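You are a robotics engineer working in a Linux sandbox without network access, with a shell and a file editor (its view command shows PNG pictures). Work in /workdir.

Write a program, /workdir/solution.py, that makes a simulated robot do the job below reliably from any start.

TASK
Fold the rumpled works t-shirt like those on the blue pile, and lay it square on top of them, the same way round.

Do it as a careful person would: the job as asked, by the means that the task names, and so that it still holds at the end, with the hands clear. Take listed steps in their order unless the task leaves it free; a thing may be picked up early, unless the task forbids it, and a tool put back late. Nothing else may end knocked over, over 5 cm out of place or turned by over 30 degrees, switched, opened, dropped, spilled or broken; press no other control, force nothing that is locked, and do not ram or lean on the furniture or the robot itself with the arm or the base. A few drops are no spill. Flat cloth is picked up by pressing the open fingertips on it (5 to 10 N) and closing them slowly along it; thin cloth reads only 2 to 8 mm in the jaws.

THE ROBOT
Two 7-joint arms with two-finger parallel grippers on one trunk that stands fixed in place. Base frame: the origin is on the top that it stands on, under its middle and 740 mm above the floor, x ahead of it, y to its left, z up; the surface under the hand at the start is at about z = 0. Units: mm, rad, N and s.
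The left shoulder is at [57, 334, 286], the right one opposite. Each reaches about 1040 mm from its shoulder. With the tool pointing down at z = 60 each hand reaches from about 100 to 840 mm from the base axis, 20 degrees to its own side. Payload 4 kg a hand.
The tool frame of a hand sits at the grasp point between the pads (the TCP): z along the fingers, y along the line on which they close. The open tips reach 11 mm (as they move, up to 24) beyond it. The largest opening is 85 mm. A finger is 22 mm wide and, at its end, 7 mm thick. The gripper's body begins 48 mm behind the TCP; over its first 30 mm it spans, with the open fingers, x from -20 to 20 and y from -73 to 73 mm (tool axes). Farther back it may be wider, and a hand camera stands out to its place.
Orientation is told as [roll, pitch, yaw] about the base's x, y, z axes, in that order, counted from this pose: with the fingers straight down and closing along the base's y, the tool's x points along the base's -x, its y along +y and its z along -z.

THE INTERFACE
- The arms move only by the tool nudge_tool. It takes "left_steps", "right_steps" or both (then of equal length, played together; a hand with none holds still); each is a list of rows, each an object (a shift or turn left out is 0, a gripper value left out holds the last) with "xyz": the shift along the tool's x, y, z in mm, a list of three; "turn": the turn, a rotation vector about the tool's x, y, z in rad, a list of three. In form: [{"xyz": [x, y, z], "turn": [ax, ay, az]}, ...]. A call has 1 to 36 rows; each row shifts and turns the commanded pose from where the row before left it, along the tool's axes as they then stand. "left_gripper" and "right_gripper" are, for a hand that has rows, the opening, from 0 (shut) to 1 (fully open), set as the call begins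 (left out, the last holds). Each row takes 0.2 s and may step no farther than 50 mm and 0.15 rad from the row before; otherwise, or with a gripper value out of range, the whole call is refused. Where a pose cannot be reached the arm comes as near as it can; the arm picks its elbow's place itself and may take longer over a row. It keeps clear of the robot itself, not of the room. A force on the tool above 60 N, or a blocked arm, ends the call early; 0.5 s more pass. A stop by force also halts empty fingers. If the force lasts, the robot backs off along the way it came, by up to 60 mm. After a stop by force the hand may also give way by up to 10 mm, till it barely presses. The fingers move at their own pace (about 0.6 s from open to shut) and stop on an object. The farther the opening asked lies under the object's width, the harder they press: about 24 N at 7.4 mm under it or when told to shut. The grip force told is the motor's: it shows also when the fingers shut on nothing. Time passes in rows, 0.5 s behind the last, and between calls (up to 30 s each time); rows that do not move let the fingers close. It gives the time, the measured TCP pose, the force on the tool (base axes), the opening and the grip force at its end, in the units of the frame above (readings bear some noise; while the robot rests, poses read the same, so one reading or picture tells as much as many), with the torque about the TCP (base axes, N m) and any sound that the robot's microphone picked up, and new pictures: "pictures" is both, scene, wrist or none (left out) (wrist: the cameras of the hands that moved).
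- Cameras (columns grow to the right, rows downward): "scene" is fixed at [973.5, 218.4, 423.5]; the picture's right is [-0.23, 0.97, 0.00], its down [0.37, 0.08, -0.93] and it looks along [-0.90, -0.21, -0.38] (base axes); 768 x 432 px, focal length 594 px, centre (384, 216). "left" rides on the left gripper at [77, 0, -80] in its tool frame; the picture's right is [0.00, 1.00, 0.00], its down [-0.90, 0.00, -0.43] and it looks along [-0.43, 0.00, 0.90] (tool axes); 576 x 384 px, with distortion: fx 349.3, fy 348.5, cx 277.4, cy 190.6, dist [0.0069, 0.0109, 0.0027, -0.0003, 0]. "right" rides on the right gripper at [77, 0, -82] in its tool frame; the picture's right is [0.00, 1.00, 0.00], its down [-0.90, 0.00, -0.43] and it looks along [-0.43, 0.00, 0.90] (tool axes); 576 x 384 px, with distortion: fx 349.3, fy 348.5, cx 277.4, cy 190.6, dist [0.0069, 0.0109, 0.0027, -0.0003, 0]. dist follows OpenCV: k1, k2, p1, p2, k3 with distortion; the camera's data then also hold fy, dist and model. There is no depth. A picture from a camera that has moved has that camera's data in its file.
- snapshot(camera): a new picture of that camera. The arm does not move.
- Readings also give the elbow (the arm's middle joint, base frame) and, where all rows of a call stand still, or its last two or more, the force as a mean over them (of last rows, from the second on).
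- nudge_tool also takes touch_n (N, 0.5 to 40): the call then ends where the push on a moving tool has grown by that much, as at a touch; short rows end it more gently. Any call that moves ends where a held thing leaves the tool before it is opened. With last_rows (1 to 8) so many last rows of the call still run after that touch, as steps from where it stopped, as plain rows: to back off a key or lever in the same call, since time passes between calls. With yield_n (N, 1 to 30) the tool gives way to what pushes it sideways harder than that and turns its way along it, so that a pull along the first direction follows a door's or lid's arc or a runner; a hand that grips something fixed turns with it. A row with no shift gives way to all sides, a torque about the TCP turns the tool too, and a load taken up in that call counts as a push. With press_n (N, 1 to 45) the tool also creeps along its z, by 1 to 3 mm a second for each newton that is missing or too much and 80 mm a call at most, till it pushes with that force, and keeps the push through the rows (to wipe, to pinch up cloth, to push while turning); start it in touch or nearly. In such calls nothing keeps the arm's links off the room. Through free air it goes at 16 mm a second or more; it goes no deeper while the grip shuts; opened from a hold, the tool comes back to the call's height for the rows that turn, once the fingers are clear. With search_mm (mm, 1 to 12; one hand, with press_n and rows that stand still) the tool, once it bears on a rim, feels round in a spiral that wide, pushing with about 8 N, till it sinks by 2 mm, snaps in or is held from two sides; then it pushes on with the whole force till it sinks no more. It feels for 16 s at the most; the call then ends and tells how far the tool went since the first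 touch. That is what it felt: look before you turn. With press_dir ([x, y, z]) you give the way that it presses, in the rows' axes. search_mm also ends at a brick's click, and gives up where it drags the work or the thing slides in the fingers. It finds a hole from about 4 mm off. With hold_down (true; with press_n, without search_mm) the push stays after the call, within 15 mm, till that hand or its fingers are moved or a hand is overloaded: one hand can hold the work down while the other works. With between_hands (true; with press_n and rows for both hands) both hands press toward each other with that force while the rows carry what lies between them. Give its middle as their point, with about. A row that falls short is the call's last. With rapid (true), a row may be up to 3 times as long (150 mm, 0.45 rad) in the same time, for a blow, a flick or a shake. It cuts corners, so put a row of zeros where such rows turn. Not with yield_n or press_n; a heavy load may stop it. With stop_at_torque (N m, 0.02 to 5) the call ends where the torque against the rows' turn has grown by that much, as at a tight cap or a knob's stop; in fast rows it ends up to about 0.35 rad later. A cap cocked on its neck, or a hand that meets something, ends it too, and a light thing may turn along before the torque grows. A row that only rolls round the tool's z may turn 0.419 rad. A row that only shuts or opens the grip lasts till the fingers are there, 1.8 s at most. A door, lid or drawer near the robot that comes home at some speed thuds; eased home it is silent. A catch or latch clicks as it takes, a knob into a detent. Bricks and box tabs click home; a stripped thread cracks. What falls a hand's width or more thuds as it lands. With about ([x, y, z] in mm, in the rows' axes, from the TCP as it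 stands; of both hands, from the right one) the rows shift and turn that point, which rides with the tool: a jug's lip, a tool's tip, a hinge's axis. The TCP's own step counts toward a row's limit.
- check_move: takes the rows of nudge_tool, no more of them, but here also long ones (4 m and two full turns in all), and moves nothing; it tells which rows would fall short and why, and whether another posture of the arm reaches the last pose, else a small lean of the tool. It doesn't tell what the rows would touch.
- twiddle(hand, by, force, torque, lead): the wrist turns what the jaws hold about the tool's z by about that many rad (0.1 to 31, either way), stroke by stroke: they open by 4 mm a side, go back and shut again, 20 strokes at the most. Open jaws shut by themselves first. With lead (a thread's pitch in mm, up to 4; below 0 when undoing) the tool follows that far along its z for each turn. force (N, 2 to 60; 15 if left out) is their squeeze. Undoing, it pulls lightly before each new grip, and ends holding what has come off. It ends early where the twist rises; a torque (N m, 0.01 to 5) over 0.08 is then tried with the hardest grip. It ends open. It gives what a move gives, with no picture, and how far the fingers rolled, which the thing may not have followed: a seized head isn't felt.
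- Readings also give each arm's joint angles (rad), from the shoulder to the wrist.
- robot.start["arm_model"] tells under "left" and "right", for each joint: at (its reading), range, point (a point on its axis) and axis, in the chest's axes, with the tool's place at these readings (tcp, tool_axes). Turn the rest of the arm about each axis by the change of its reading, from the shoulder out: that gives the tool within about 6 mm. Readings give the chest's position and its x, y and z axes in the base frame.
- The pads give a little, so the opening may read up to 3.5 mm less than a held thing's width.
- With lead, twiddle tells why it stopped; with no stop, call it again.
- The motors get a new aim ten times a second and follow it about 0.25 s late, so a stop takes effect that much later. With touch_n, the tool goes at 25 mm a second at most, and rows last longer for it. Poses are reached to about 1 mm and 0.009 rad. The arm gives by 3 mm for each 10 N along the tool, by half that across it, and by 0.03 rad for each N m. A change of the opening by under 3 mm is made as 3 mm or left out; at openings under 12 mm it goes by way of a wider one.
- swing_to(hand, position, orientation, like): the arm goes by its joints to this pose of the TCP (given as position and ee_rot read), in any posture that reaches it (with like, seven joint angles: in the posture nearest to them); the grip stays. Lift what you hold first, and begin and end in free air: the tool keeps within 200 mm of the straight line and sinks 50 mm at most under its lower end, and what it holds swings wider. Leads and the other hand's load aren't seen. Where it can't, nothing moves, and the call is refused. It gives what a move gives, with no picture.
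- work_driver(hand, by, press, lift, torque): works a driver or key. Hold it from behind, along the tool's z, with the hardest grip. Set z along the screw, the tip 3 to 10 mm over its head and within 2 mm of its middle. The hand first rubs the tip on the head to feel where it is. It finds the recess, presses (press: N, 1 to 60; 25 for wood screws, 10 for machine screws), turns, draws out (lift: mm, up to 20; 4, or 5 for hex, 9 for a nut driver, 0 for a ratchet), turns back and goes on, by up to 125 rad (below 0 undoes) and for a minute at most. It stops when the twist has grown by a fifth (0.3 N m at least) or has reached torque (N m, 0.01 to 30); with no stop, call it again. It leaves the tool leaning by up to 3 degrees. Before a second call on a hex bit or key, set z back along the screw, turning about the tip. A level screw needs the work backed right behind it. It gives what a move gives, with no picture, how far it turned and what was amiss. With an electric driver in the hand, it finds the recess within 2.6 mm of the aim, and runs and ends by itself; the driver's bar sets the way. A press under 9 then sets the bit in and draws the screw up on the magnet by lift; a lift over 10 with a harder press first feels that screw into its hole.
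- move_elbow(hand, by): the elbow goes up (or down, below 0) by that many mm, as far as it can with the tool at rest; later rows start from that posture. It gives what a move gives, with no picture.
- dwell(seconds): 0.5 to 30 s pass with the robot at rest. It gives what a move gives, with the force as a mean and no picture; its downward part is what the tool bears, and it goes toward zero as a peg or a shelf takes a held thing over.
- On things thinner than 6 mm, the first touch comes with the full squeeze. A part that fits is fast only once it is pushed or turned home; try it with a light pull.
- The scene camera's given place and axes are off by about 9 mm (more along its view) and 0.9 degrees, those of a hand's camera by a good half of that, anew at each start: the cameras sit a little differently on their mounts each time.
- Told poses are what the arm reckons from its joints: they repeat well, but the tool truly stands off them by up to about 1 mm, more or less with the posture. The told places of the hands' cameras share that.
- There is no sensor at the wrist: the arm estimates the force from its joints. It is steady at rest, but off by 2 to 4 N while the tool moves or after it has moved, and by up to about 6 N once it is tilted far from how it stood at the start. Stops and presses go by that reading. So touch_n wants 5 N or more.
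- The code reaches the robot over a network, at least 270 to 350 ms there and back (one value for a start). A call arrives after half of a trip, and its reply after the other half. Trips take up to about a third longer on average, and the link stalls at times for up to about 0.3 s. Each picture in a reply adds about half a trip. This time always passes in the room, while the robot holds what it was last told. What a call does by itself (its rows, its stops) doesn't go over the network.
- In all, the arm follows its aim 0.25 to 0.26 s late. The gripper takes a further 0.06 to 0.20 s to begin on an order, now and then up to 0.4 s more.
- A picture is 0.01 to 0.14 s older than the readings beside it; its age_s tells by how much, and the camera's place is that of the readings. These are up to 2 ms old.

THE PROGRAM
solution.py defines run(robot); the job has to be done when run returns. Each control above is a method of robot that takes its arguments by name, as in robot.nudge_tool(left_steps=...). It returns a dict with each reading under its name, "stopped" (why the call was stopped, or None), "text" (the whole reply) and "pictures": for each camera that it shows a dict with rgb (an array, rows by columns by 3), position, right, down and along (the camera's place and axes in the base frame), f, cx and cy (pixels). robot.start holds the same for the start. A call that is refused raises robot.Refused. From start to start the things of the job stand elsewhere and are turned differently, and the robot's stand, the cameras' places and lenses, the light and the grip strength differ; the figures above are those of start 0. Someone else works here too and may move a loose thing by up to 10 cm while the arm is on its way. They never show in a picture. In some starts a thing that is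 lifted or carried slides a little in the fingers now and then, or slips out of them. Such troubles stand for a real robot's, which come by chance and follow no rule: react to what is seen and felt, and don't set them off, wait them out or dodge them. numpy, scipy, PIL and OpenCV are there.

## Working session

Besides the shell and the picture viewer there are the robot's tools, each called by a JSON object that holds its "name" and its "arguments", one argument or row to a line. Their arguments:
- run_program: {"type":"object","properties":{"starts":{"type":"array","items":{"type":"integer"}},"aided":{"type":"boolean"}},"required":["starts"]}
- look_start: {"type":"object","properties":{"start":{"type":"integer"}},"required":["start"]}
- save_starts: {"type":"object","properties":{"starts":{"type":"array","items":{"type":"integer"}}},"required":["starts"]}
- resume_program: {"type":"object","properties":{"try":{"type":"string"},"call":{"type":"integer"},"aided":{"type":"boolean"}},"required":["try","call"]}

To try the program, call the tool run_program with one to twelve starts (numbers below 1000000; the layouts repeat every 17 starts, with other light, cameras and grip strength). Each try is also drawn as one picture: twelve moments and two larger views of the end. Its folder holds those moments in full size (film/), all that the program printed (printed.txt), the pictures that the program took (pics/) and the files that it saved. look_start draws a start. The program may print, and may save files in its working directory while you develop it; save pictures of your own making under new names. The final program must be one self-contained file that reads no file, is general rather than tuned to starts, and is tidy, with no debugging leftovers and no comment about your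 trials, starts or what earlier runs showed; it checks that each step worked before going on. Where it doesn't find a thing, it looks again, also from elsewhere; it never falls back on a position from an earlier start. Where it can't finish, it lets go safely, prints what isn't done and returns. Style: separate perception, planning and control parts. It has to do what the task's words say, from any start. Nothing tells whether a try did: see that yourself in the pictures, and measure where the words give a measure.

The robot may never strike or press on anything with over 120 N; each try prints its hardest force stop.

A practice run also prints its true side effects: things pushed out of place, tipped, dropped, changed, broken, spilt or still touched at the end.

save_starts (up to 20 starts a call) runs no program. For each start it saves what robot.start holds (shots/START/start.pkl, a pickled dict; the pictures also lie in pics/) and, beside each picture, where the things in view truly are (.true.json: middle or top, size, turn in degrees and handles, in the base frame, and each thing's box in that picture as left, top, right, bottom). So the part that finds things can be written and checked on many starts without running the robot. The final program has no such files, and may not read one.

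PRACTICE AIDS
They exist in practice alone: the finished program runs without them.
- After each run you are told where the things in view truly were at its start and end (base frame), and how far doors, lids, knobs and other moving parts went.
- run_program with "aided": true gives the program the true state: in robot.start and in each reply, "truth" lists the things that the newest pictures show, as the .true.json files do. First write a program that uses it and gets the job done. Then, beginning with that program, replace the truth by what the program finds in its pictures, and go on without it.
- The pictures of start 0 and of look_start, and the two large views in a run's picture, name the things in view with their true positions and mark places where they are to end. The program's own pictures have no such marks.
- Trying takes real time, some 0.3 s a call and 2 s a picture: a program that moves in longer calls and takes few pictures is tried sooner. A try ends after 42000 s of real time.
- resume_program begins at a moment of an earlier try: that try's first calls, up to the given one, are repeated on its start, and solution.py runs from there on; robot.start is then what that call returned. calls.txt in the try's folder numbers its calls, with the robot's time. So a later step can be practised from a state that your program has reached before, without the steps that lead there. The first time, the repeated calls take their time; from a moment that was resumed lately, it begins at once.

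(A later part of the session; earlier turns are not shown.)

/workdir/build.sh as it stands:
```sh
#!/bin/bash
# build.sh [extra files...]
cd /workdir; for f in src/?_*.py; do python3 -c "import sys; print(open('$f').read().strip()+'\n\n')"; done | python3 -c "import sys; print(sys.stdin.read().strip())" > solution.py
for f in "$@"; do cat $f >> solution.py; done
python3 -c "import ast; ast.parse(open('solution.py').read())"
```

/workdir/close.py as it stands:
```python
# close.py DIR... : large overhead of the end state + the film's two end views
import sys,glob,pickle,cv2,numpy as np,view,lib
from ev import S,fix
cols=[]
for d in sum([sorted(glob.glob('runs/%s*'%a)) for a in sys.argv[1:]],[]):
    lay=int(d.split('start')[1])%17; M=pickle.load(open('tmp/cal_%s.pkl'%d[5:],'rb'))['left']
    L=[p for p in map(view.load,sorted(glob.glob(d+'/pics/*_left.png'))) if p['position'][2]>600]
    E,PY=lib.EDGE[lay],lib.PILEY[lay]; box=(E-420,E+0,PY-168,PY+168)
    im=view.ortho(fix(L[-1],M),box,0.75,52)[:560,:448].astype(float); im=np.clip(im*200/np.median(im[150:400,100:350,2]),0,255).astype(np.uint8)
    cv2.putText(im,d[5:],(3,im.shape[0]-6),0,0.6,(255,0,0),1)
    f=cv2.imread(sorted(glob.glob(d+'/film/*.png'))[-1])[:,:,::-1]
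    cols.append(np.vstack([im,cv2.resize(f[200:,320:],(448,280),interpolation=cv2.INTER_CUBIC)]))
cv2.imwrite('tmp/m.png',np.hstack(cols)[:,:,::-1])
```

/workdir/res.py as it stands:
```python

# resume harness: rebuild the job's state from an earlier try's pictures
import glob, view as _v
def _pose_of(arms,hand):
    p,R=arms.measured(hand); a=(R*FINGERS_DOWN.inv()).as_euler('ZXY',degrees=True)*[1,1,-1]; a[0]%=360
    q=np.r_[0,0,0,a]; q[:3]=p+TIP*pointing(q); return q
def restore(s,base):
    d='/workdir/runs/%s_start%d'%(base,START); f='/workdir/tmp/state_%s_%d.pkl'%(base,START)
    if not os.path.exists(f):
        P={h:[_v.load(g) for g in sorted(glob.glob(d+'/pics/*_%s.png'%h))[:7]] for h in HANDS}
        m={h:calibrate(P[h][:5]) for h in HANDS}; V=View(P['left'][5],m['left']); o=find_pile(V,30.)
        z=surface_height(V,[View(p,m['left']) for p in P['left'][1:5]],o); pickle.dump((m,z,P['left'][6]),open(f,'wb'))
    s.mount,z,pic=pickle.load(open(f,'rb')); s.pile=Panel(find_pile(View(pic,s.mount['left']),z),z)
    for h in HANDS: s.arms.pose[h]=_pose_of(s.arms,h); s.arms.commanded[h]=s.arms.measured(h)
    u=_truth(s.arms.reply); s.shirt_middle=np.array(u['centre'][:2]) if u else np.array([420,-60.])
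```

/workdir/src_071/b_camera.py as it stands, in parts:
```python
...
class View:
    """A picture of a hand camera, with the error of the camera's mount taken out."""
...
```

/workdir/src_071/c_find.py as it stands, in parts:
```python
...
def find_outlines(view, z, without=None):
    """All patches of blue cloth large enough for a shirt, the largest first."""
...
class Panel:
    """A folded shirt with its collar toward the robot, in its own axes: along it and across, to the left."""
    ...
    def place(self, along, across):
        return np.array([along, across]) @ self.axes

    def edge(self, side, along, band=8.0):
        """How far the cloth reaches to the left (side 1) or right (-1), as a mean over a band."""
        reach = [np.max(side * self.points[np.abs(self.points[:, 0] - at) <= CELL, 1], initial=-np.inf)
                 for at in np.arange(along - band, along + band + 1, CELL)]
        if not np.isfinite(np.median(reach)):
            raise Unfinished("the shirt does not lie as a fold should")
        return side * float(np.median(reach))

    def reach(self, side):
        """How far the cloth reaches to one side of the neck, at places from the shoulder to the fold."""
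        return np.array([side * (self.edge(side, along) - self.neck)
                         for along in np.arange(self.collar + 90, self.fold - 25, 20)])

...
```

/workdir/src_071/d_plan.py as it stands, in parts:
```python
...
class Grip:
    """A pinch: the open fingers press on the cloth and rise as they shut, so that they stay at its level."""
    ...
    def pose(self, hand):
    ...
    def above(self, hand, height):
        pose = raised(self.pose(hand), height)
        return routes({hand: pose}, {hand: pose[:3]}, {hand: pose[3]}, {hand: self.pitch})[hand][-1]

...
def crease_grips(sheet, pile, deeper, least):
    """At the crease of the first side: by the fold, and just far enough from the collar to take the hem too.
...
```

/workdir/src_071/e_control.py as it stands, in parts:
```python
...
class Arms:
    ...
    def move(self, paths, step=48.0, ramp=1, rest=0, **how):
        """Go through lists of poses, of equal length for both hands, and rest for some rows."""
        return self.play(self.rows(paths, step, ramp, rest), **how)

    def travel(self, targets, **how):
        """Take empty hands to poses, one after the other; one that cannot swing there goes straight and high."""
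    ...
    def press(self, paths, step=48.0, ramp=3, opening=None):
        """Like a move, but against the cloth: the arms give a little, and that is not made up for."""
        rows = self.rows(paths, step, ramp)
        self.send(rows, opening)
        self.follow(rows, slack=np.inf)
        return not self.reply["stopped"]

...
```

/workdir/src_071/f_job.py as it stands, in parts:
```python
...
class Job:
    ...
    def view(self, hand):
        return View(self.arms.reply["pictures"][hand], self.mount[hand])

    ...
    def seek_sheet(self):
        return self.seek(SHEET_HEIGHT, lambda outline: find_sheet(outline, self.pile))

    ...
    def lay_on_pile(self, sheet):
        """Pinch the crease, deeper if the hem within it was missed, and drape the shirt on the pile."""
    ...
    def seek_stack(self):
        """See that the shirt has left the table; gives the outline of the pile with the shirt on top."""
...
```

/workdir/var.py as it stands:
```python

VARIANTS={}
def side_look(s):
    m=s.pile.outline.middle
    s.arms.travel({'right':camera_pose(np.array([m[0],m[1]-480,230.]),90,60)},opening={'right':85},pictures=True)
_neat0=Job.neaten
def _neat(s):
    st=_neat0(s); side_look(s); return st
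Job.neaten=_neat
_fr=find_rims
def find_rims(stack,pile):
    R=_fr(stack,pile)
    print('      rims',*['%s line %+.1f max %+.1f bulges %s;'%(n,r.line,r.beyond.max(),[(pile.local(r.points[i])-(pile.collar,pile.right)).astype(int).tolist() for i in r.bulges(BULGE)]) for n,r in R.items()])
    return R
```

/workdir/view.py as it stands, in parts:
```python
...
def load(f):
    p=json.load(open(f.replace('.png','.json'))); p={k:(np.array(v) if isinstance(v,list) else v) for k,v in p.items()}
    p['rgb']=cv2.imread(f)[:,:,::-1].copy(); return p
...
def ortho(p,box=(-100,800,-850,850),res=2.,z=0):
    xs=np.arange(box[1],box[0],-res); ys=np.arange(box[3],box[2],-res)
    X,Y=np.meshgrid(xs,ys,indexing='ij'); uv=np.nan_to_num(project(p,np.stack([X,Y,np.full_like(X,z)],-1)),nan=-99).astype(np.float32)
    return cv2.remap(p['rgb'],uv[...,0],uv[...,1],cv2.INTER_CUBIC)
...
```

View /workdir/tmp/m.png

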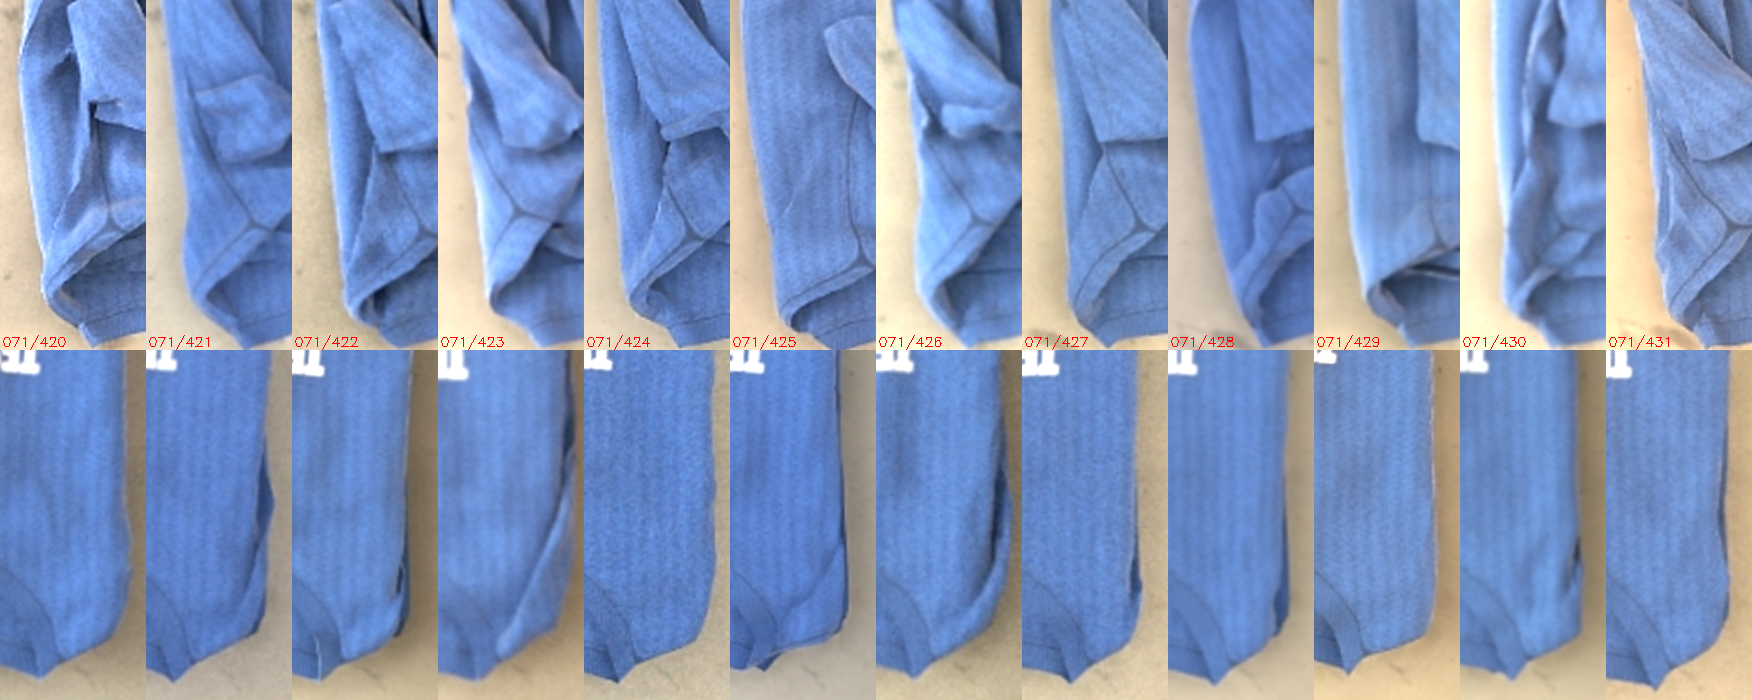

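{"name": "run_program", "arguments": {
  "starts": [432,433,434,435,436,437,438,439,440,441,442,443]
}}

```text
start 432: the program ran to its end; ended at 248 s after 82 calls; force stops 0; side effects: none; picture: runs/072_start432/film.png
truly, at the start (base frame, mm): works t-shirt middle [316.0, -66.0, 12.0], its own corners (two of the hem, then the upper outer ends) [[233.0, 138.0, 2.0], [282.0, -357.0, 2.0], [366.0, -75.0, 34.0], [463.0, -50.0, 28.0]], the middle of its top edge [116.0, 2.0, 2.0], 37% lying open; folded works t-shirt middle [377.0, 374.0, 29.0], turned 91.0 degrees; folded works t-shirt middle [359.0, 369.0, 9.0], turned 89.0 degrees
truly, at the end (base frame, mm): works t-shirt middle [396.0, 372.0, 50.0], its own corners (two of the hem, then the upper outer ends) [[264.0, 375.0, 41.0], [275.0, 415.0, 49.0], [351.0, 320.0, 40.0], [373.0, 392.0, 44.0]], the middle of its top edge [202.0, 375.0, 41.0], 28% lying open
Done: the shirt lies folded on the pile.

start 433: the program ran to its end; ended at 242 s after 82 calls; force stops 0; side effects: none; picture: runs/072_start433/film.png
truly, at the start (base frame, mm): works t-shirt middle [492.0, -51.0, 12.0], its own corners (two of the hem, then the upper outer ends) [[408.0, 153.0, 2.0], [459.0, -342.0, 2.0], [542.0, -60.0, 34.0], [639.0, -34.0, 28.0]], the middle of its top edge [292.0, 17.0, 2.0], 36% lying open; folded works t-shirt middle [477.0, 424.0, 29.0], turned 91.0 degrees; folded works t-shirt middle [459.0, 419.0, 9.0], turned 89.0 degrees
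truly, at the end (base frame, mm): works t-shirt middle [485.0, 425.0, 50.0], its own corners (two of the hem, then the upper outer ends) [[352.0, 423.0, 41.0], [341.0, 479.0, 41.0], [451.0, 383.0, 40.0], [426.0, 457.0, 55.0]], the middle of its top edge [295.0, 413.0, 41.0], 28% lying open
Done: the shirt lies folded on the pile.

start 434: the program ran to its end; ended at 320 s after 104 calls; force stops 0; side effects: none; picture: runs/072_start434/film.png
truly, at the start (base frame, mm): works t-shirt middle [366.0, 43.0, 12.0], its own corners (two of the hem, then the upper outer ends) [[263.0, 238.0, 2.0], [362.0, -250.0, 2.0], [418.0, 39.0, 34.0], [512.0, 74.0, 28.0]], the middle of its top edge [161.0, 91.0, 2.0], 37% lying open; folded works t-shirt middle [377.0, 524.0, 29.0], turned 91.0 degrees; folded works t-shirt middle [359.0, 519.0, 9.0], turned 89.0 degrees
truly, at the end (base frame, mm): works t-shirt middle [391.0, 527.0, 50.0], its own corners (two of the hem, then the upper outer ends) [[273.0, 498.0, 42.0], [235.0, 581.0, 41.0], [357.0, 488.0, 40.0], [332.0, 537.0, 48.0]], the middle of its top edge [206.0, 523.0, 41.0], 28% lying open
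Done: the shirt lies folded on the pile.

start 435: the program ran to its end; ended at 247 s after 82 calls; force stops 0; side effects: none; picture: runs/072_start435/film.png
truly, at the start (base frame, mm): works t-shirt middle [426.0, 56.0, 12.0], its own corners (two of the hem, then the upper outer ends) [[377.0, 271.0, 2.0], [346.0, -226.0, 2.0], [475.0, 39.0, 34.0], [575.0, 49.0, 28.0]], the middle of its top edge [240.0, 155.0, 2.0], 36% lying open; folded works t-shirt middle [477.0, 524.0, 29.0], turned 91.0 degrees; folded works t-shirt middle [459.0, 519.0, 9.0], turned 89.0 degrees
truly, at the end (base frame, mm): works t-shirt middle [488.0, 524.0, 50.0], its own corners (two of the hem, then the upper outer ends) [[379.0, 503.0, 51.0], [340.0, 569.0, 41.0], [458.0, 483.0, 40.0], [464.0, 553.0, 52.0]], the middle of its top edge [301.0, 520.0, 41.0], 29% lying open
Done: the shirt lies folded on the pile.

start 436: the program ran to its end; ended at 251 s after 79 calls; force stops 0; side effects: none; picture: runs/072_start436/film.png
truly, at the start (base frame, mm): works t-shirt middle [353.0, -70.0, 12.0], its own corners (two of the hem, then the upper outer ends) [[312.0, 146.0, 2.0], [261.0, -349.0, 2.0], [400.0, -89.0, 34.0], [500.0, -84.0, 28.0]], the middle of its top edge [170.0, 36.0, 2.0], 37% lying open; folded works t-shirt middle [377.0, 374.0, 29.0], turned 91.0 degrees; folded works t-shirt middle [359.0, 369.0, 9.0], turned 89.0 degrees
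truly, at the end (base frame, mm): works t-shirt middle [391.0, 373.0, 50.0], its own corners (two of the hem, then the upper outer ends) [[254.0, 355.0, 41.0], [249.0, 439.0, 41.0], [346.0, 331.0, 40.0], [389.0, 393.0, 44.0]], the middle of its top edge [201.0, 375.0, 41.0], 29% lying open
Done: the shirt lies folded on the pile.

start 437: the program ran to its end; ended at 279 s after 95 calls; force stops 0; side effects: none; picture: runs/072_start437/film.png
truly, at the start (base frame, mm): works t-shirt middle [347.0, 38.0, 12.0], its own corners (two of the hem, then the upper outer ends) [[217.0, 216.0, 2.0], [383.0, -253.0, 2.0], [398.0, 41.0, 34.0], [486.0, 89.0, 28.0]], the middle of its top edge [137.0, 56.0, 2.0], 37% lying open; folded works t-shirt middle [427.0, 474.0, 29.0], turned 91.0 degrees; folded works t-shirt middle [409.0, 469.0, 9.0], turned 89.0 degrees
truly, at the end (base frame, mm): works t-shirt middle [444.0, 474.0, 51.0], its own corners (two of the hem, then the upper outer ends) [[315.0, 469.0, 41.0], [316.0, 526.0, 41.0], [404.0, 448.0, 40.0], [397.0, 478.0, 52.0]], the middle of its top edge [250.0, 477.0, 41.0], 28% lying open
Done: the shirt lies folded on the pile.

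start 438: the program ran to its end; ended at 252 s after 79 calls; force stops 0; side effects: none; picture: runs/072_start438/film.png
truly, at the start (base frame, mm): works t-shirt middle [370.0, 29.0, 12.0], its own corners (two of the hem, then the upper outer ends) [[242.0, 209.0, 2.0], [405.0, -261.0, 2.0], [421.0, 32.0, 34.0], [510.0, 79.0, 28.0]], the middle of its top edge [160.0, 49.0, 2.0], 37% lying open; folded works t-shirt middle [426.0, 474.0, 29.0], turned 91.0 degrees; folded works t-shirt middle [409.0, 469.0, 9.0], turned 89.0 degrees
truly, at the end (base frame, mm): works t-shirt middle [442.0, 479.0, 50.0], its own corners (two of the hem, then the upper outer ends) [[307.0, 470.0, 41.0], [294.0, 520.0, 41.0], [400.0, 437.0, 40.0], [405.0, 543.0, 48.0]], the middle of its top edge [251.0, 468.0, 41.0], 28% lying open
Done: the shirt lies folded on the pile.

start 439: the program ran to its end; ended at 288 s after 97 calls; force stops 0; side effects: none; picture: runs/072_start439/film.png
truly, at the start (base frame, mm): works t-shirt middle [399.0, -7.0, 12.0], its own corners (two of the hem, then the upper outer ends) [[361.0, 210.0, 2.0], [304.0, -284.0, 2.0], [446.0, -27.0, 34.0], [547.0, -23.0, 28.0]], the middle of its top edge [218.0, 102.0, 2.0], 37% lying open; folded works t-shirt middle [427.0, 474.0, 29.0], turned 91.0 degrees; folded works t-shirt middle [409.0, 469.0, 9.0], turned 89.0 degrees
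truly, at the end (base frame, mm): works t-shirt middle [445.0, 475.0, 50.0], its own corners (two of the hem, then the upper outer ends) [[304.0, 467.0, 41.0], [304.0, 533.0, 41.0], [415.0, 441.0, 40.0], [388.0, 515.0, 44.0]], the middle of its top edge [258.0, 475.0, 41.0], 28% lying open
Done: the shirt lies folded on the pile.

start 440: the program ran to its end; ended at 285 s after 97 calls; force stops 0; side effects: none; picture: runs/072_start440/film.png
truly, at the start (base frame, mm): works t-shirt middle [359.0, -67.0, 12.0], its own corners (two of the hem, then the upper outer ends) [[323.0, 150.0, 2.0], [262.0, -344.0, 2.0], [407.0, -87.0, 34.0], [507.0, -84.0, 28.0]], the middle of its top edge [179.0, 43.0, 2.0], 37% lying open; folded works t-shirt middle [377.0, 374.0, 29.0], turned 91.0 degrees; folded works t-shirt middle [359.0, 369.0, 9.0], turned 89.0 degrees
truly, at the end (base frame, mm): works t-shirt middle [399.0, 373.0, 50.0], its own corners (two of the hem, then the upper outer ends) [[271.0, 363.0, 41.0], [263.0, 422.0, 40.0], [364.0, 333.0, 40.0], [329.0, 397.0, 47.0]], the middle of its top edge [206.0, 378.0, 41.0], 28% lying open
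Done: the shirt lies folded on the pile.

start 441: the program ran to its end; ended at 265 s after 89 calls; force stops 0; side effects: none; picture: runs/072_start441/film.png
truly, at the start (base frame, mm): works t-shirt middle [415.0, -66.0, 12.0], its own corners (two of the hem, then the upper outer ends) [[385.0, 152.0, 2.0], [311.0, -340.0, 2.0], [462.0, -88.0, 34.0], [562.0, -87.0, 28.0]], the middle of its top edge [238.0, 49.0, 2.0], 37% lying open; folded works t-shirt middle [427.0, 424.0, 29.0], turned 91.0 degrees; folded works t-shirt middle [409.0, 419.0, 9.0], turned 89.0 degrees
truly, at the end (base frame, mm): works t-shirt middle [441.0, 424.0, 50.0], its own corners (two of the hem, then the upper outer ends) [[306.0, 419.0, 41.0], [313.0, 466.0, 43.0], [382.0, 385.0, 45.0], [432.0, 451.0, 44.0]], the middle of its top edge [248.0, 421.0, 41.0], 28% lying open
Done: the shirt lies folded on the pile.

start 442: the program ran to its end; ended at 281 s after 98 calls; force stops 0; side effects: none; picture: runs/072_start442/film.png
truly, at the start (base frame, mm): works t-shirt middle [460.0, 43.0, 12.0], its own corners (two of the hem, then the upper outer ends) [[426.0, 261.0, 2.0], [362.0, -232.0, 2.0], [508.0, 23.0, 34.0], [608.0, 26.0, 28.0]], the middle of its top edge [281.0, 155.0, 2.0], 37% lying open; folded works t-shirt middle [477.0, 524.0, 29.0], turned 91.0 degrees; folded works t-shirt middle [459.0, 519.0, 9.0], turned 89.0 degrees
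truly, at the end (base frame, mm): works t-shirt middle [495.0, 527.0, 50.0], its own corners (two of the hem, then the upper outer ends) [[370.0, 555.0, 41.0], [352.0, 577.0, 43.0], [467.0, 491.0, 40.0], [442.0, 562.0, 44.0]], the middle of its top edge [305.0, 531.0, 41.0], 28% lying open
Done: the shirt lies folded on the pile.

start 443: the program ran to its end; ended at 244 s after 79 calls; force stops 0; side effects: none; picture: runs/072_start443/film.png
truly, at the start (base frame, mm): works t-shirt middle [313.0, 13.0, 12.0], its own corners (two of the hem, then the upper outer ends) [[217.0, 211.0, 2.0], [298.0, -279.0, 2.0], [364.0, 7.0, 34.0], [459.0, 39.0, 28.0]], the middle of its top edge [109.0, 68.0, 2.0], 37% lying open; folded works t-shirt middle [377.0, 474.0, 29.0], turned 91.0 degrees; folded works t-shirt middle [359.0, 469.0, 9.0], turned 89.0 degrees
truly, at the end (base frame, mm): works t-shirt middle [393.0, 470.0, 50.0], its own corners (two of the hem, then the upper outer ends) [[264.0, 467.0, 41.0], [253.0, 521.0, 41.0], [344.0, 434.0, 40.0], [381.0, 491.0, 44.0]], the middle of its top edge [197.0, 473.0, 41.0], 29% lying open
Done: the shirt lies folded on the pile.
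```

```bash
cd /workdir && python3 ev.py 072 | tee tmp/ev072.txt && cp tmp/m.png tmp/keep_072.png && python3 t_pleat.py 072 && cp tmp/m.png tmp/pleat_072.png
```

```text
072_start432 z30 | open L368 223..235 | turned L368 110..116 || L+3(+5) R-5(-1) far+1(+6) collar+7 logo[-4  7] []
072_start433 z27 | open L367 240..251 | turned L369 108..116 || L+3(+5) R-3(-2) far-5(-1) collar+12 logo[ -8 -14] []
072_start434 z33 | open L361 240..250 | turned L365 114..121 | turned L363 100..111 || L+5(+7) R-7(-4) far-4(+0) collar+5 logo[-4 -2] []
072_start435 z30 | open L358 236..270 | turned L360 110..125 || L+2(+4) R+0(+2) far-7(+0) collar+7 logo[-1 -3] []
072_start436 z30 | open L362 232..248 | turned L365 111..123 || L+8(+10) R-3(+0) far-7(-5) collar+9 logo[-8  2] []
072_start437 z27 | open L364 235..248 | turned L369 110..122 || L+2(+5) R-2(+2) far-1(+5) collar+7 logo[-9 -8] []
072_start438 z30 | open L365 235..283 | turned L368 101..118 || L+5(+7) R-6(-3) far+0(+2) collar+6 logo[-5 -2] []
072_start439 z30 | open L361 233..244 | turned L363 104..113 || L+1(+6) R-6(-2) far+0(+9) collar+3 logo[ 1 -5] []
072_start440 z30 | open L368 229..245 | turned L371 110..117 || L+1(+3) R-2(+2) far+4(+12) collar+5 logo[-4 -7] []
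072_start441 z30 | open L366 231..257 | turned L367 108..119 || L+3(+6) R-6(-3) far-4(+2) collar+12 logo[-11   0] []
072_start442 z30 | open L367 235..252 | turned L368 106..122 || L+5(+7) R-5(-2) far+1(+12) collar+7 logo[ 0 -3] []
072_start443 z30 | open L366 222..243 | turned L368 109..123 || L+3(+6) R-1(+3) far-1(+2) collar+12 logo[-9 -2] []
```

View /workdir/tmp/keep_072.png

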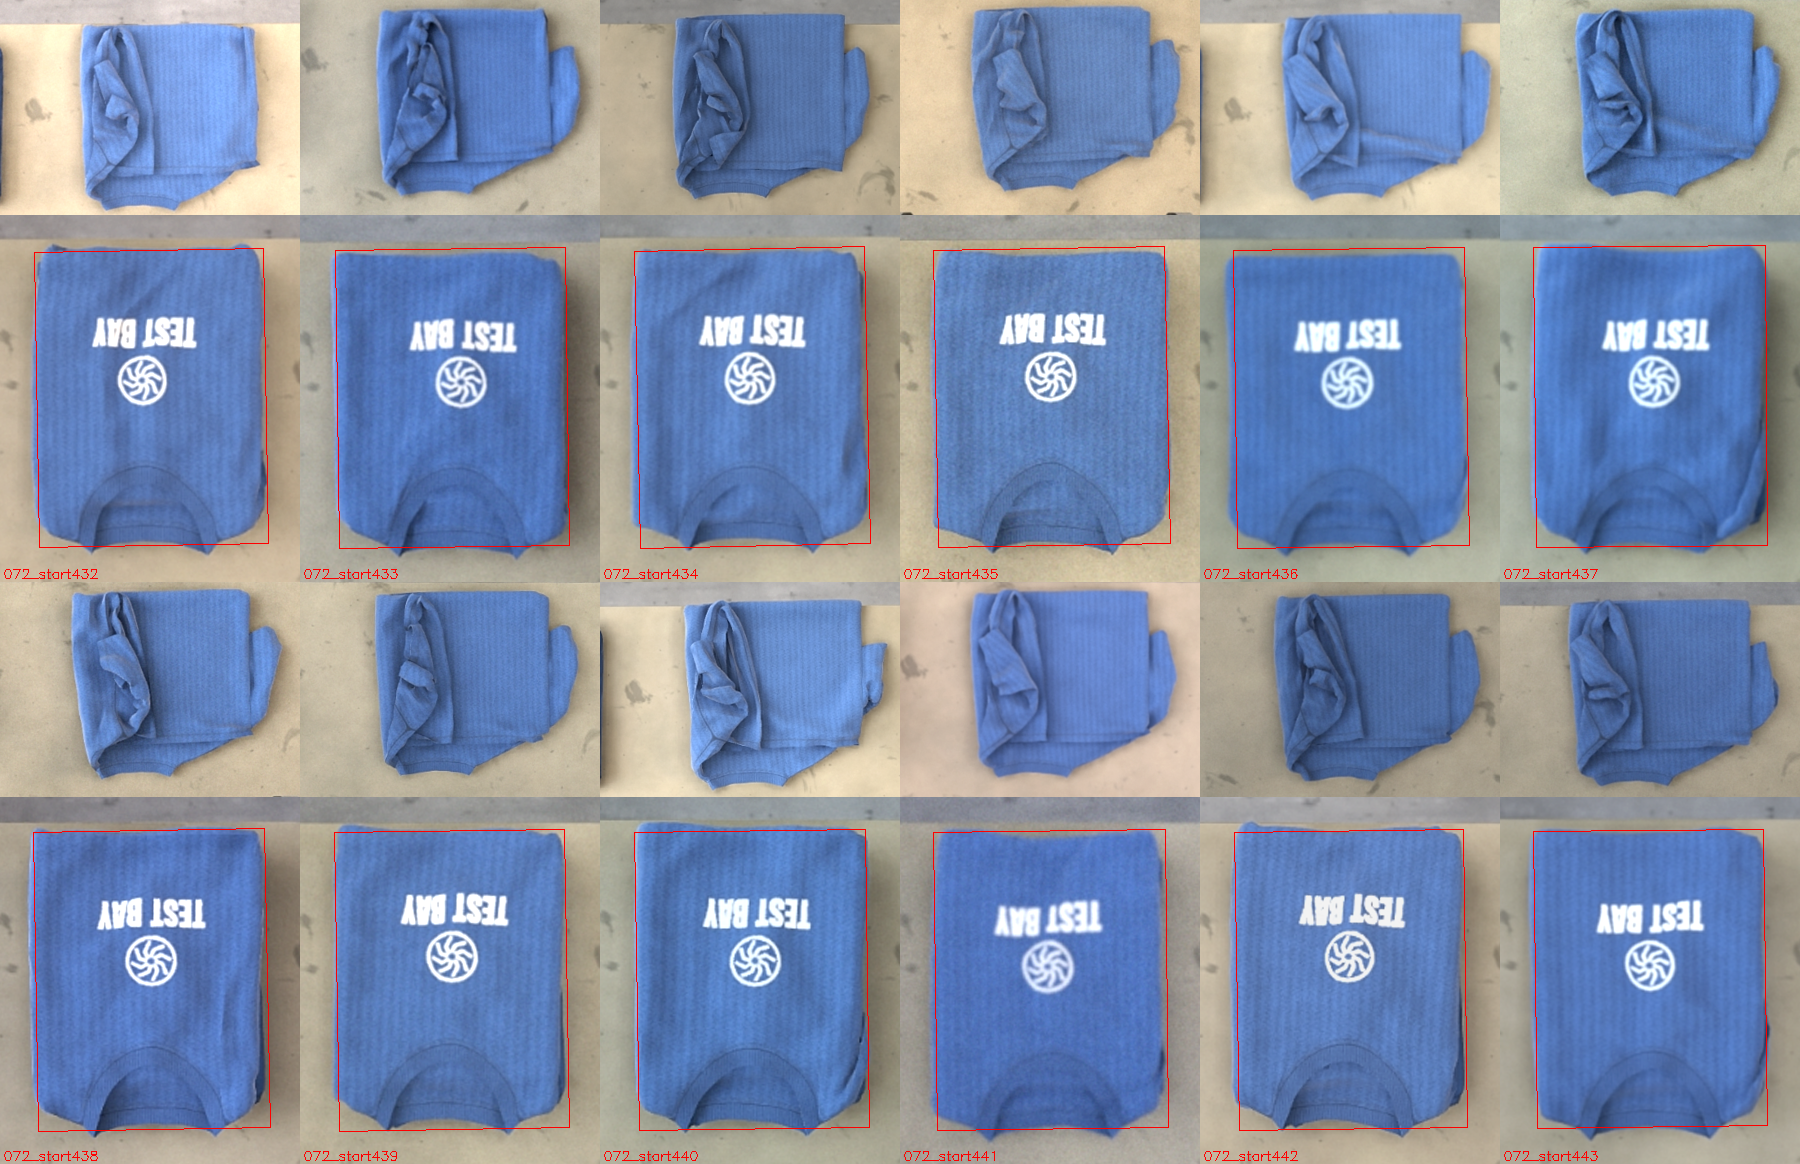

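```bash
cd /workdir && python3 close.py 072_start434 072_start437 072_start438 072_start440 && cp tmp/m.png tmp/close_072a.png
```

```text
(no output)
```

View /workdir/tmp/close_072a.png

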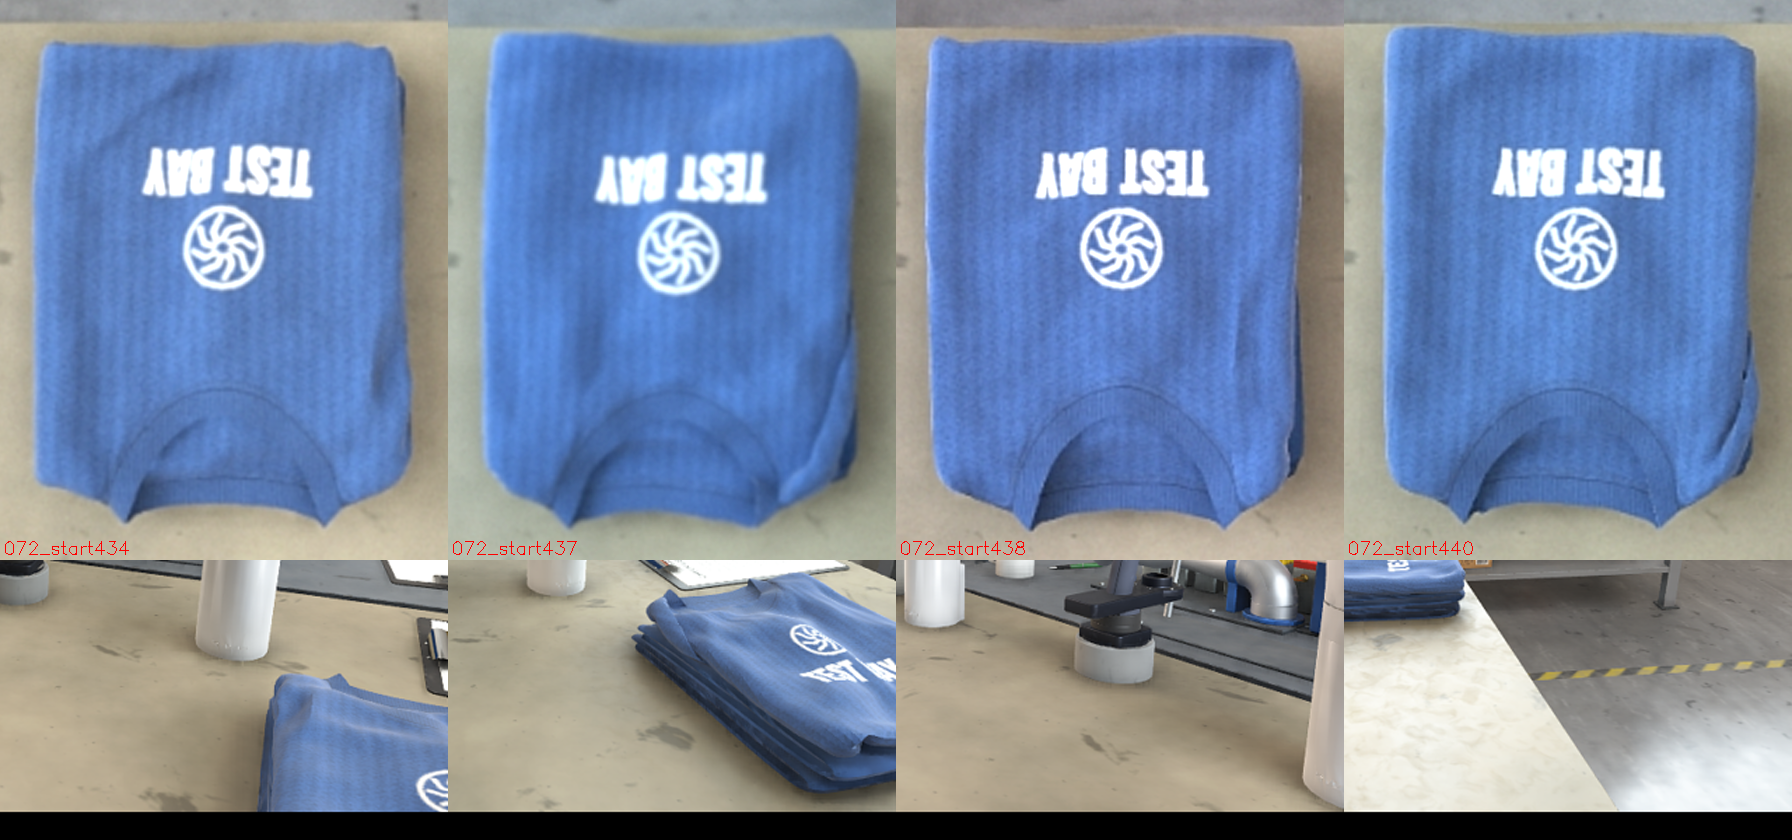

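View /workdir/tmp/pleat_072.png

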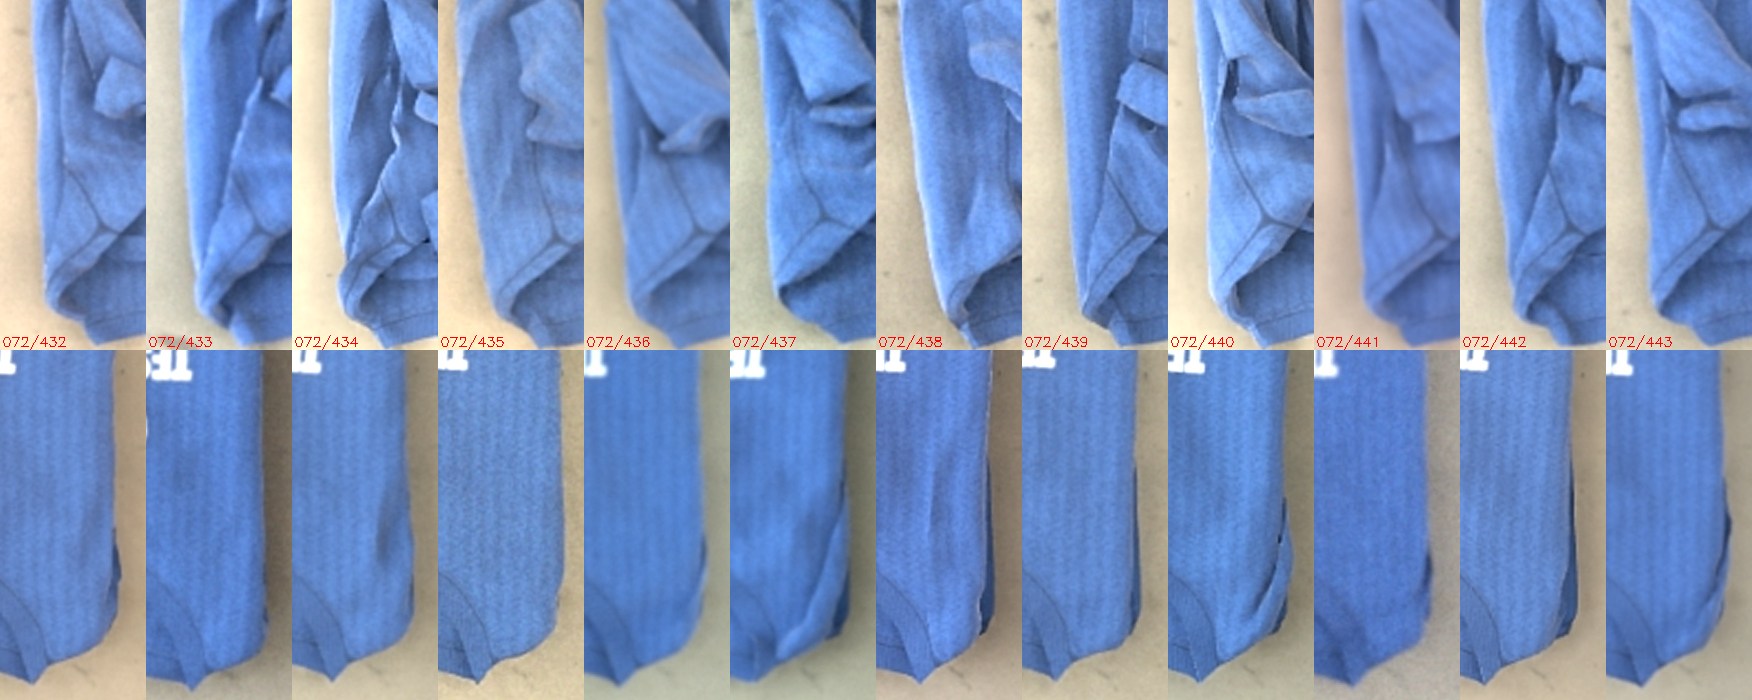

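```bash
cd /workdir && for s in 071_start423 072_start437 072_start440 071_start426; do echo $s; ls runs/$s/pics | grep right.png | tr '\n' ' '; echo; sed -n 40,52p runs/$s/calls.txt | tr '\n' ';'; echo; done
python3 - <<'EOF'
import cv2,glob,numpy as np,view
ims=[]
for s in ['071_start423','072_start437','072_start440','071_start424']:
    F=sorted(glob.glob('runs/%s/pics/*_right.png'%s)); A=list(map(view.load,F))
    i=[k for k,p in enumerate(A) if p['along'][2]<-0.8 and p['position'][2]<300 and -40<p['position'][1]<130 and p['position'][0]<430][-1]
    ims.append(cv2.resize(cv2.imread(F[i]),None,fx=1.4,fy=1.4,interpolation=cv2.INTER_CUBIC))
cv2.imwrite('tmp/m.png',np.vstack([np.hstack(ims[:2]),np.hstack(ims[2:])]))
EOF
```

```text
071_start423
000_right.png 005_right.png 006_right.png 008_right.png 009_right.png 017_right.png 020_right.png 030_right.png 035_right.png 052_right.png 056_right.png 066_right.png 070_right.png 085_right.png 106_right.png 118_right.png 
40 133.5 s nudge_tool;41 135.0 s nudge_tool;42 138.6 s nudge_tool;43 142.0 s nudge_tool;44 146.7 s swing_to;45 151.3 s swing_to;46 152.9 s nudge_tool;47 159.8 s swing_to;48 164.5 s swing_to;49 165.7 s nudge_tool;50 167.9 s nudge_tool;51 169.3 s nudge_tool;52 170.8 s nudge_tool;
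072_start437
000_right.png 005_right.png 006_right.png 008_right.png 009_right.png 017_right.png 020_right.png 030_right.png 035_right.png 052_right.png 056_right.png 066_right.png 070_right.png 085_right.png 106_right.png 115_right.png 125_right.png 
40 139.0 s nudge_tool;41 140.5 s nudge_tool;42 143.5 s nudge_tool;43 146.2 s nudge_tool;44 151.3 s swing_to;45 156.2 s swing_to;46 157.9 s nudge_tool;47 164.3 s swing_to;48 168.9 s swing_to;49 170.1 s nudge_tool;50 172.3 s nudge_tool;51 173.7 s nudge_tool;52 175.2 s nudge_tool;
072_start440
000_right.png 005_right.png 006_right.png 008_right.png 009_right.png 017_right.png 020_right.png 030_right.png 035_right.png 052_right.png 056_right.png 066_right.png 070_right.png 085_right.png 106_right.png 118_right.png 127_right.png 
40 136.8 s nudge_tool;41 138.4 s nudge_tool;42 142.2 s nudge_tool;43 144.7 s nudge_tool;44 149.4 s swing_to;45 154.1 s swing_to;46 156.5 s nudge_tool;47 162.4 s swing_to;48 166.5 s swing_to;49 167.7 s nudge_tool;50 170.0 s nudge_tool;51 172.2 s nudge_tool;52 173.7 s nudge_tool;
071_start426
000_right.png 005_right.png 006_right.png 008_right.png 009_right.png 017_right.png 020_right.png 030_right.png 034_right.png 039_right.png 055_right.png 059_right.png 069_right.png 073_right.png 088_right.png 109_right.png 118_right.png 128_right.png 
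40 134.3 s swing_to;41 135.5 s nudge_tool;42 137.7 s nudge_tool;43 140.0 s nudge_tool;44 141.6 s nudge_tool;45 144.4 s nudge_tool;46 146.9 s nudge_tool;47 151.9 s swing_to;48 156.5 s swing_to;49 158.3 s nudge_tool;50 164.1 s swing_to;51 168.7 s swing_to;52 169.9 s nudge_tool;
```

View /workdir/tmp/m.png

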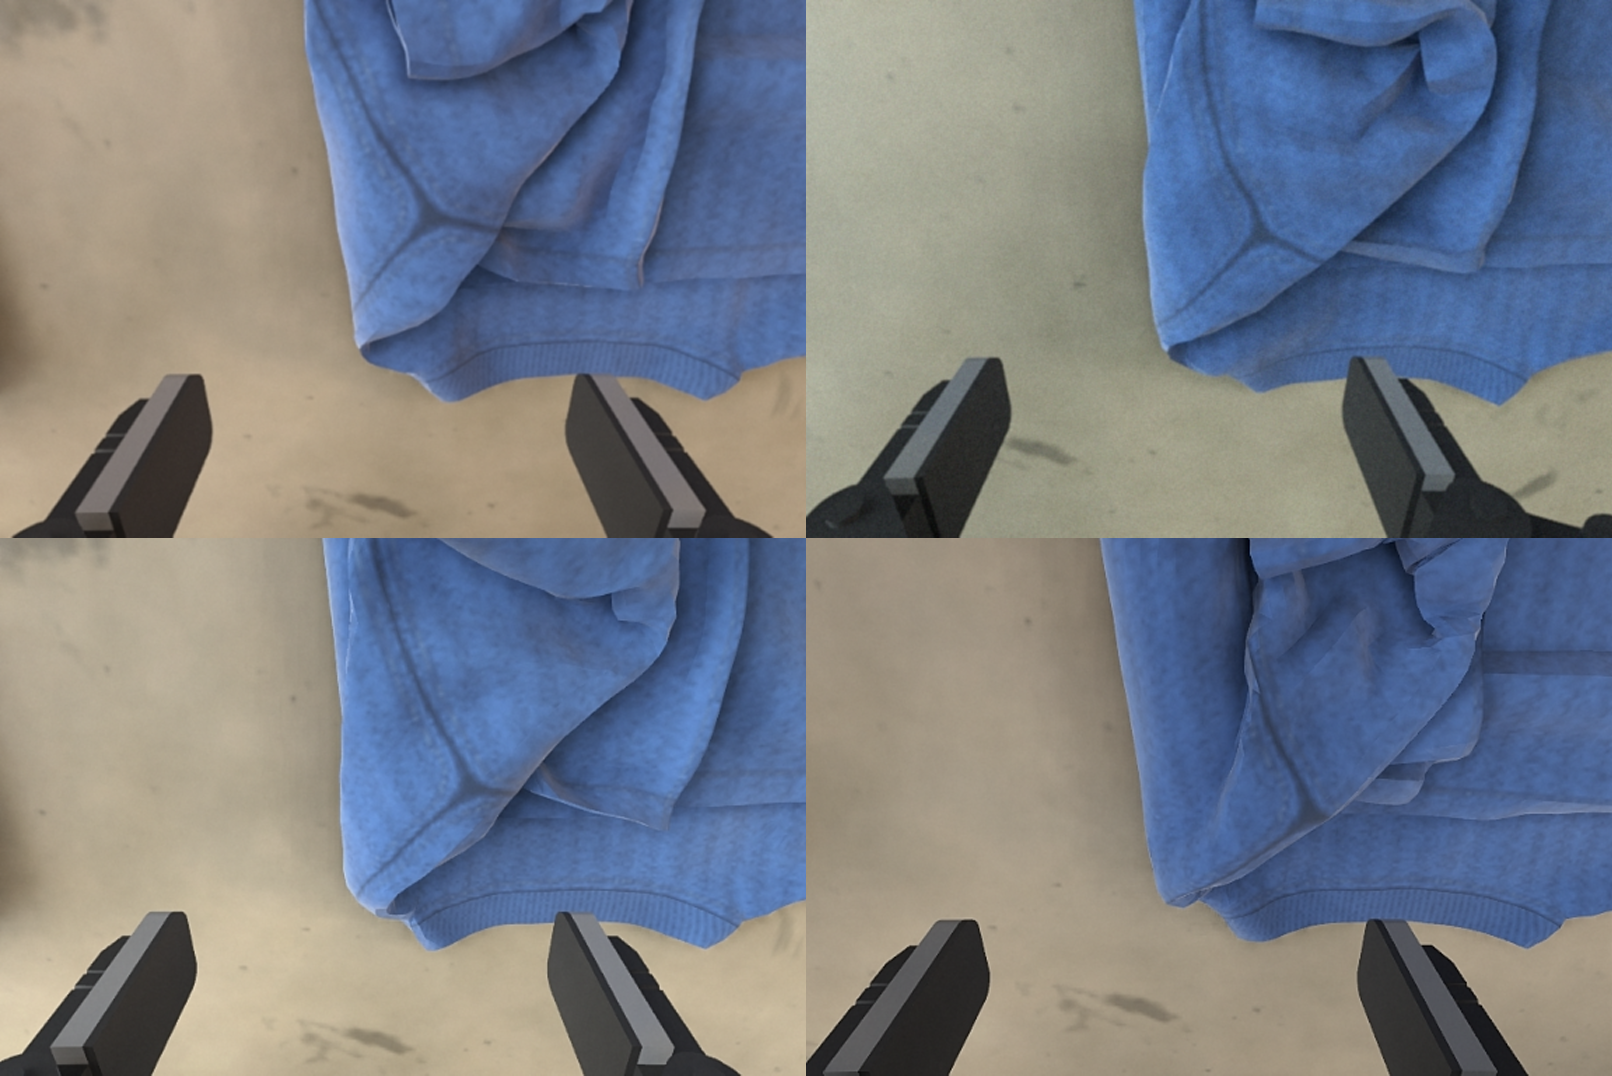

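```bash
cd /workdir && cat > x15.py <<'EOF'

X=dict(kind='drag',along=118,inset=22,by=45,level=10,opening=0,drape=False)
def close_look(s,sheet):
    g=crease_grips(sheet,s.pile,0,0)['right']
    s.arms.travel({'right':g.above('right',100)},opening={'right':85},pictures=True)
def _do(s):
    restore(s,'071' if START<432 else '072'); A=s.arms; sheet=s.seek_sheet(); print(X)
    al=sheet.collar+X['along']; e=sheet.edge(1,al)
    a,b=[Grip(sheet.place(al,e-X['inset']-d),180+sheet.heading,X['opening'],X['level']) for d in (0,X['by'])]
    A.travel({'right':a.above('right',100)},opening={'right':X['opening']})
    A.press({'right':[a.pose('right')]})
    A.press({'right':[b.pose('right')]},step=20)
    A.move({'right':[b.above('right',100)]},ramp=3)
    close_look(s,sheet)
    sheet=s.seek_sheet(); print(sheet.reach(1))
    if X['drape']: s.lay_on_pile(sheet); s.seek_stack()
Job.do=_do
EOF
./build.sh dev.py var.py res.py x15.py
```

```text
(no output)
```

{"name": "resume_program", "arguments": {
  "try": "071_start423",
  "call": 46
}}

```text
start 423: the program ran to its end; ended at 189 s after 13 calls; force stops 0; side effects: none; picture: runs/073_start423/film.png
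truly, at the start (base frame, mm): works t-shirt middle [359.0, -67.0, 12.0], its own corners (two of the hem, then the upper outer ends) [[323.0, 150.0, 2.0], [262.0, -344.0, 2.0], [407.0, -87.0, 34.0], [507.0, -84.0, 28.0]], the middle of its top edge [179.0, 43.0, 2.0], 37% lying open; folded works t-shirt middle [377.0, 374.0, 29.0], turned 91.0 degrees; folded works t-shirt middle [359.0, 369.0, 9.0], turned 89.0 degrees
truly, at the end (base frame, mm): works t-shirt middle [435.0, -106.0, 13.0], its own corners (two of the hem, then the upper outer ends) [[301.0, -101.0, 18.0], [301.0, -289.0, 8.0], [417.0, -298.0, 1.0], [386.0, -30.0, 44.0]], the middle of its top edge [239.0, -84.0, 10.0], 35% lying open
Done: the shirt lies folded on the pile.
```

```bash
cd /workdir && cat runs/073_start423/log.txt | cut -c1-200; ls runs/073_start423/pics | grep png | tr '\n' ' '
cat > t_br.py <<'EOF'
# t_br.py RUN : right camera's pictures of a resumed try
import sys,glob,cv2,numpy as np,view,ev,pickle
rows=[]
for d in sum([sorted(glob.glob('runs/%s*'%a)) for a in sys.argv[1:]],[]):
    k=int(d.split('start')[1]); M=pickle.load(open(glob.glob('tmp/cal_07[12]_start%d.pkl'%k)[0],'rb'))
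    A=list(map(view.load,sorted(glob.glob(d+'/pics/*_right.png'))))
    hi=[p for p in A if p['position'][2]>600]; lo=[p for p in A if p['position'][2]<300]
    o=[o for o in ev.S.find_outlines(ev.S.View(hi[0],M['right']),10.) if o.middle[1]<100][0]; sh=ev.S.Panel(o,10.); x,y=sh.place(sh.collar,sh.neck)
    ims=[view.ortho(ev.fix(p,M['right']),(x-10,x+374,y-100,y+150),1.,14)[:384,:250] for p in hi[-3:] if len(hi)<4]+[p['rgb'] for p in lo[:1]]
    rows.append(np.hstack(ims))
W=max(r.shape[1] for r in rows)
cv2.imwrite('tmp/m.png',np.vstack([np.pad(r,((0,0),(0,W-r.shape[1]),(0,0))) for r in rows])[:,:,::-1])
EOF
python3 t_br.py 073
```

```text
      panel z30 deg 1.0 collar 207 fold 561 len 354 left 503 right 229 w 274 neck 364 logo [444.1 367.1] full 0.95 True
1 seek.travel[0] t=164.4 15:56:03  | l [279, 374, 566] F0 w84.8 | r [284, -91, 564] F0 w85.2
2 seek.travel[0] t=166.0 15:56:05  | l [279, 374, 566] F0 w84.8 | r [285, -60, 564] F1 w85.2
3 seek.travel.move.play[2] t=167.2 15:56:08  | l [279, 374, 566] F0 w84.8 | r [285, -60, 564] F1 w85.2
      panel z30 deg 0.9 collar 206 fold 561 len 354 left 504 right 230 w 274 neck 364 logo [443.5 367.7] full 0.94 True
      panel z10 deg 0.2 collar 232 fold 597 len 365 left 66 right -292 w 358 neck -64 logo None full 0.83 True
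{'kind': 'drag', 'along': 118, 'inset': 22, 'by': 45, 'level': 10, 'opening': 0, 'drape': False}
4 [0] t=171.4 15:56:12  | l [279, 374, 566] F0 w84.8 | r [350, 28, 134] F2 w85.2
5 move.play[2] t=173.2 15:56:15  | l [279, 374, 566] F0 w84.8 | r [350, 28, 134] F2 w0.0
6 [5] t=175.0 15:56:29  | l [279, 374, 566] F0 w84.8 | r [350, 28, 35] F5 w0.0
7 [5] t=176.8 15:57:04  | l [279, 374, 566] F0 w84.8 | r [351, -17, 34] F2 w0.0
8 play[5] t=178.6 15:57:34  | l [279, 374, 566] F0 w84.8 | r [350, -17, 134] F0 w0.0
9 [0] t=179.9 15:57:38  | l [279, 374, 566] F0 w84.8 | r [315, 30, 125] F0 w0.0
10 move.play[2] t=181.9 15:57:41  | l [279, 374, 566] F0 w84.8 | r [315, 30, 125] F0 w85.2
11 seek.travel[0] t=183.1 15:57:42  | l [279, 374, 566] F0 w84.8 | r [315, 30, 125] F0 w85.2
12 seek.travel[0] t=186.9 15:57:47  | l [279, 374, 566] F0 w84.8 | r [283, -137, 564] F0 w85.2
13 seek.travel.move.play[2] t=188.1 15:57:49  | l [279, 374, 566] F0 w84.8 | r [284, -137, 564] F0 w85.2
      panel z30 deg 0.8 collar 206 fold 560 len 354 left 505 right 231 w 274 neck 364 logo [443. 368.] full 0.94 True
      panel z10 deg 1.5 collar 231 fold 595 len 364 left 52 right -306 w 358 neck -68 logo None full 0.80 True
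[ 73.9  79.1  81.   88.1  90.   93.1 100.7 104.3 113.7 117.4 120.9 118.3 119.7]
Done: the shirt lies folded on the pile.
067_left.png 067_right.png 071_left.png 071_right.png 079_right.png 083_left.png 083_right.png 
```

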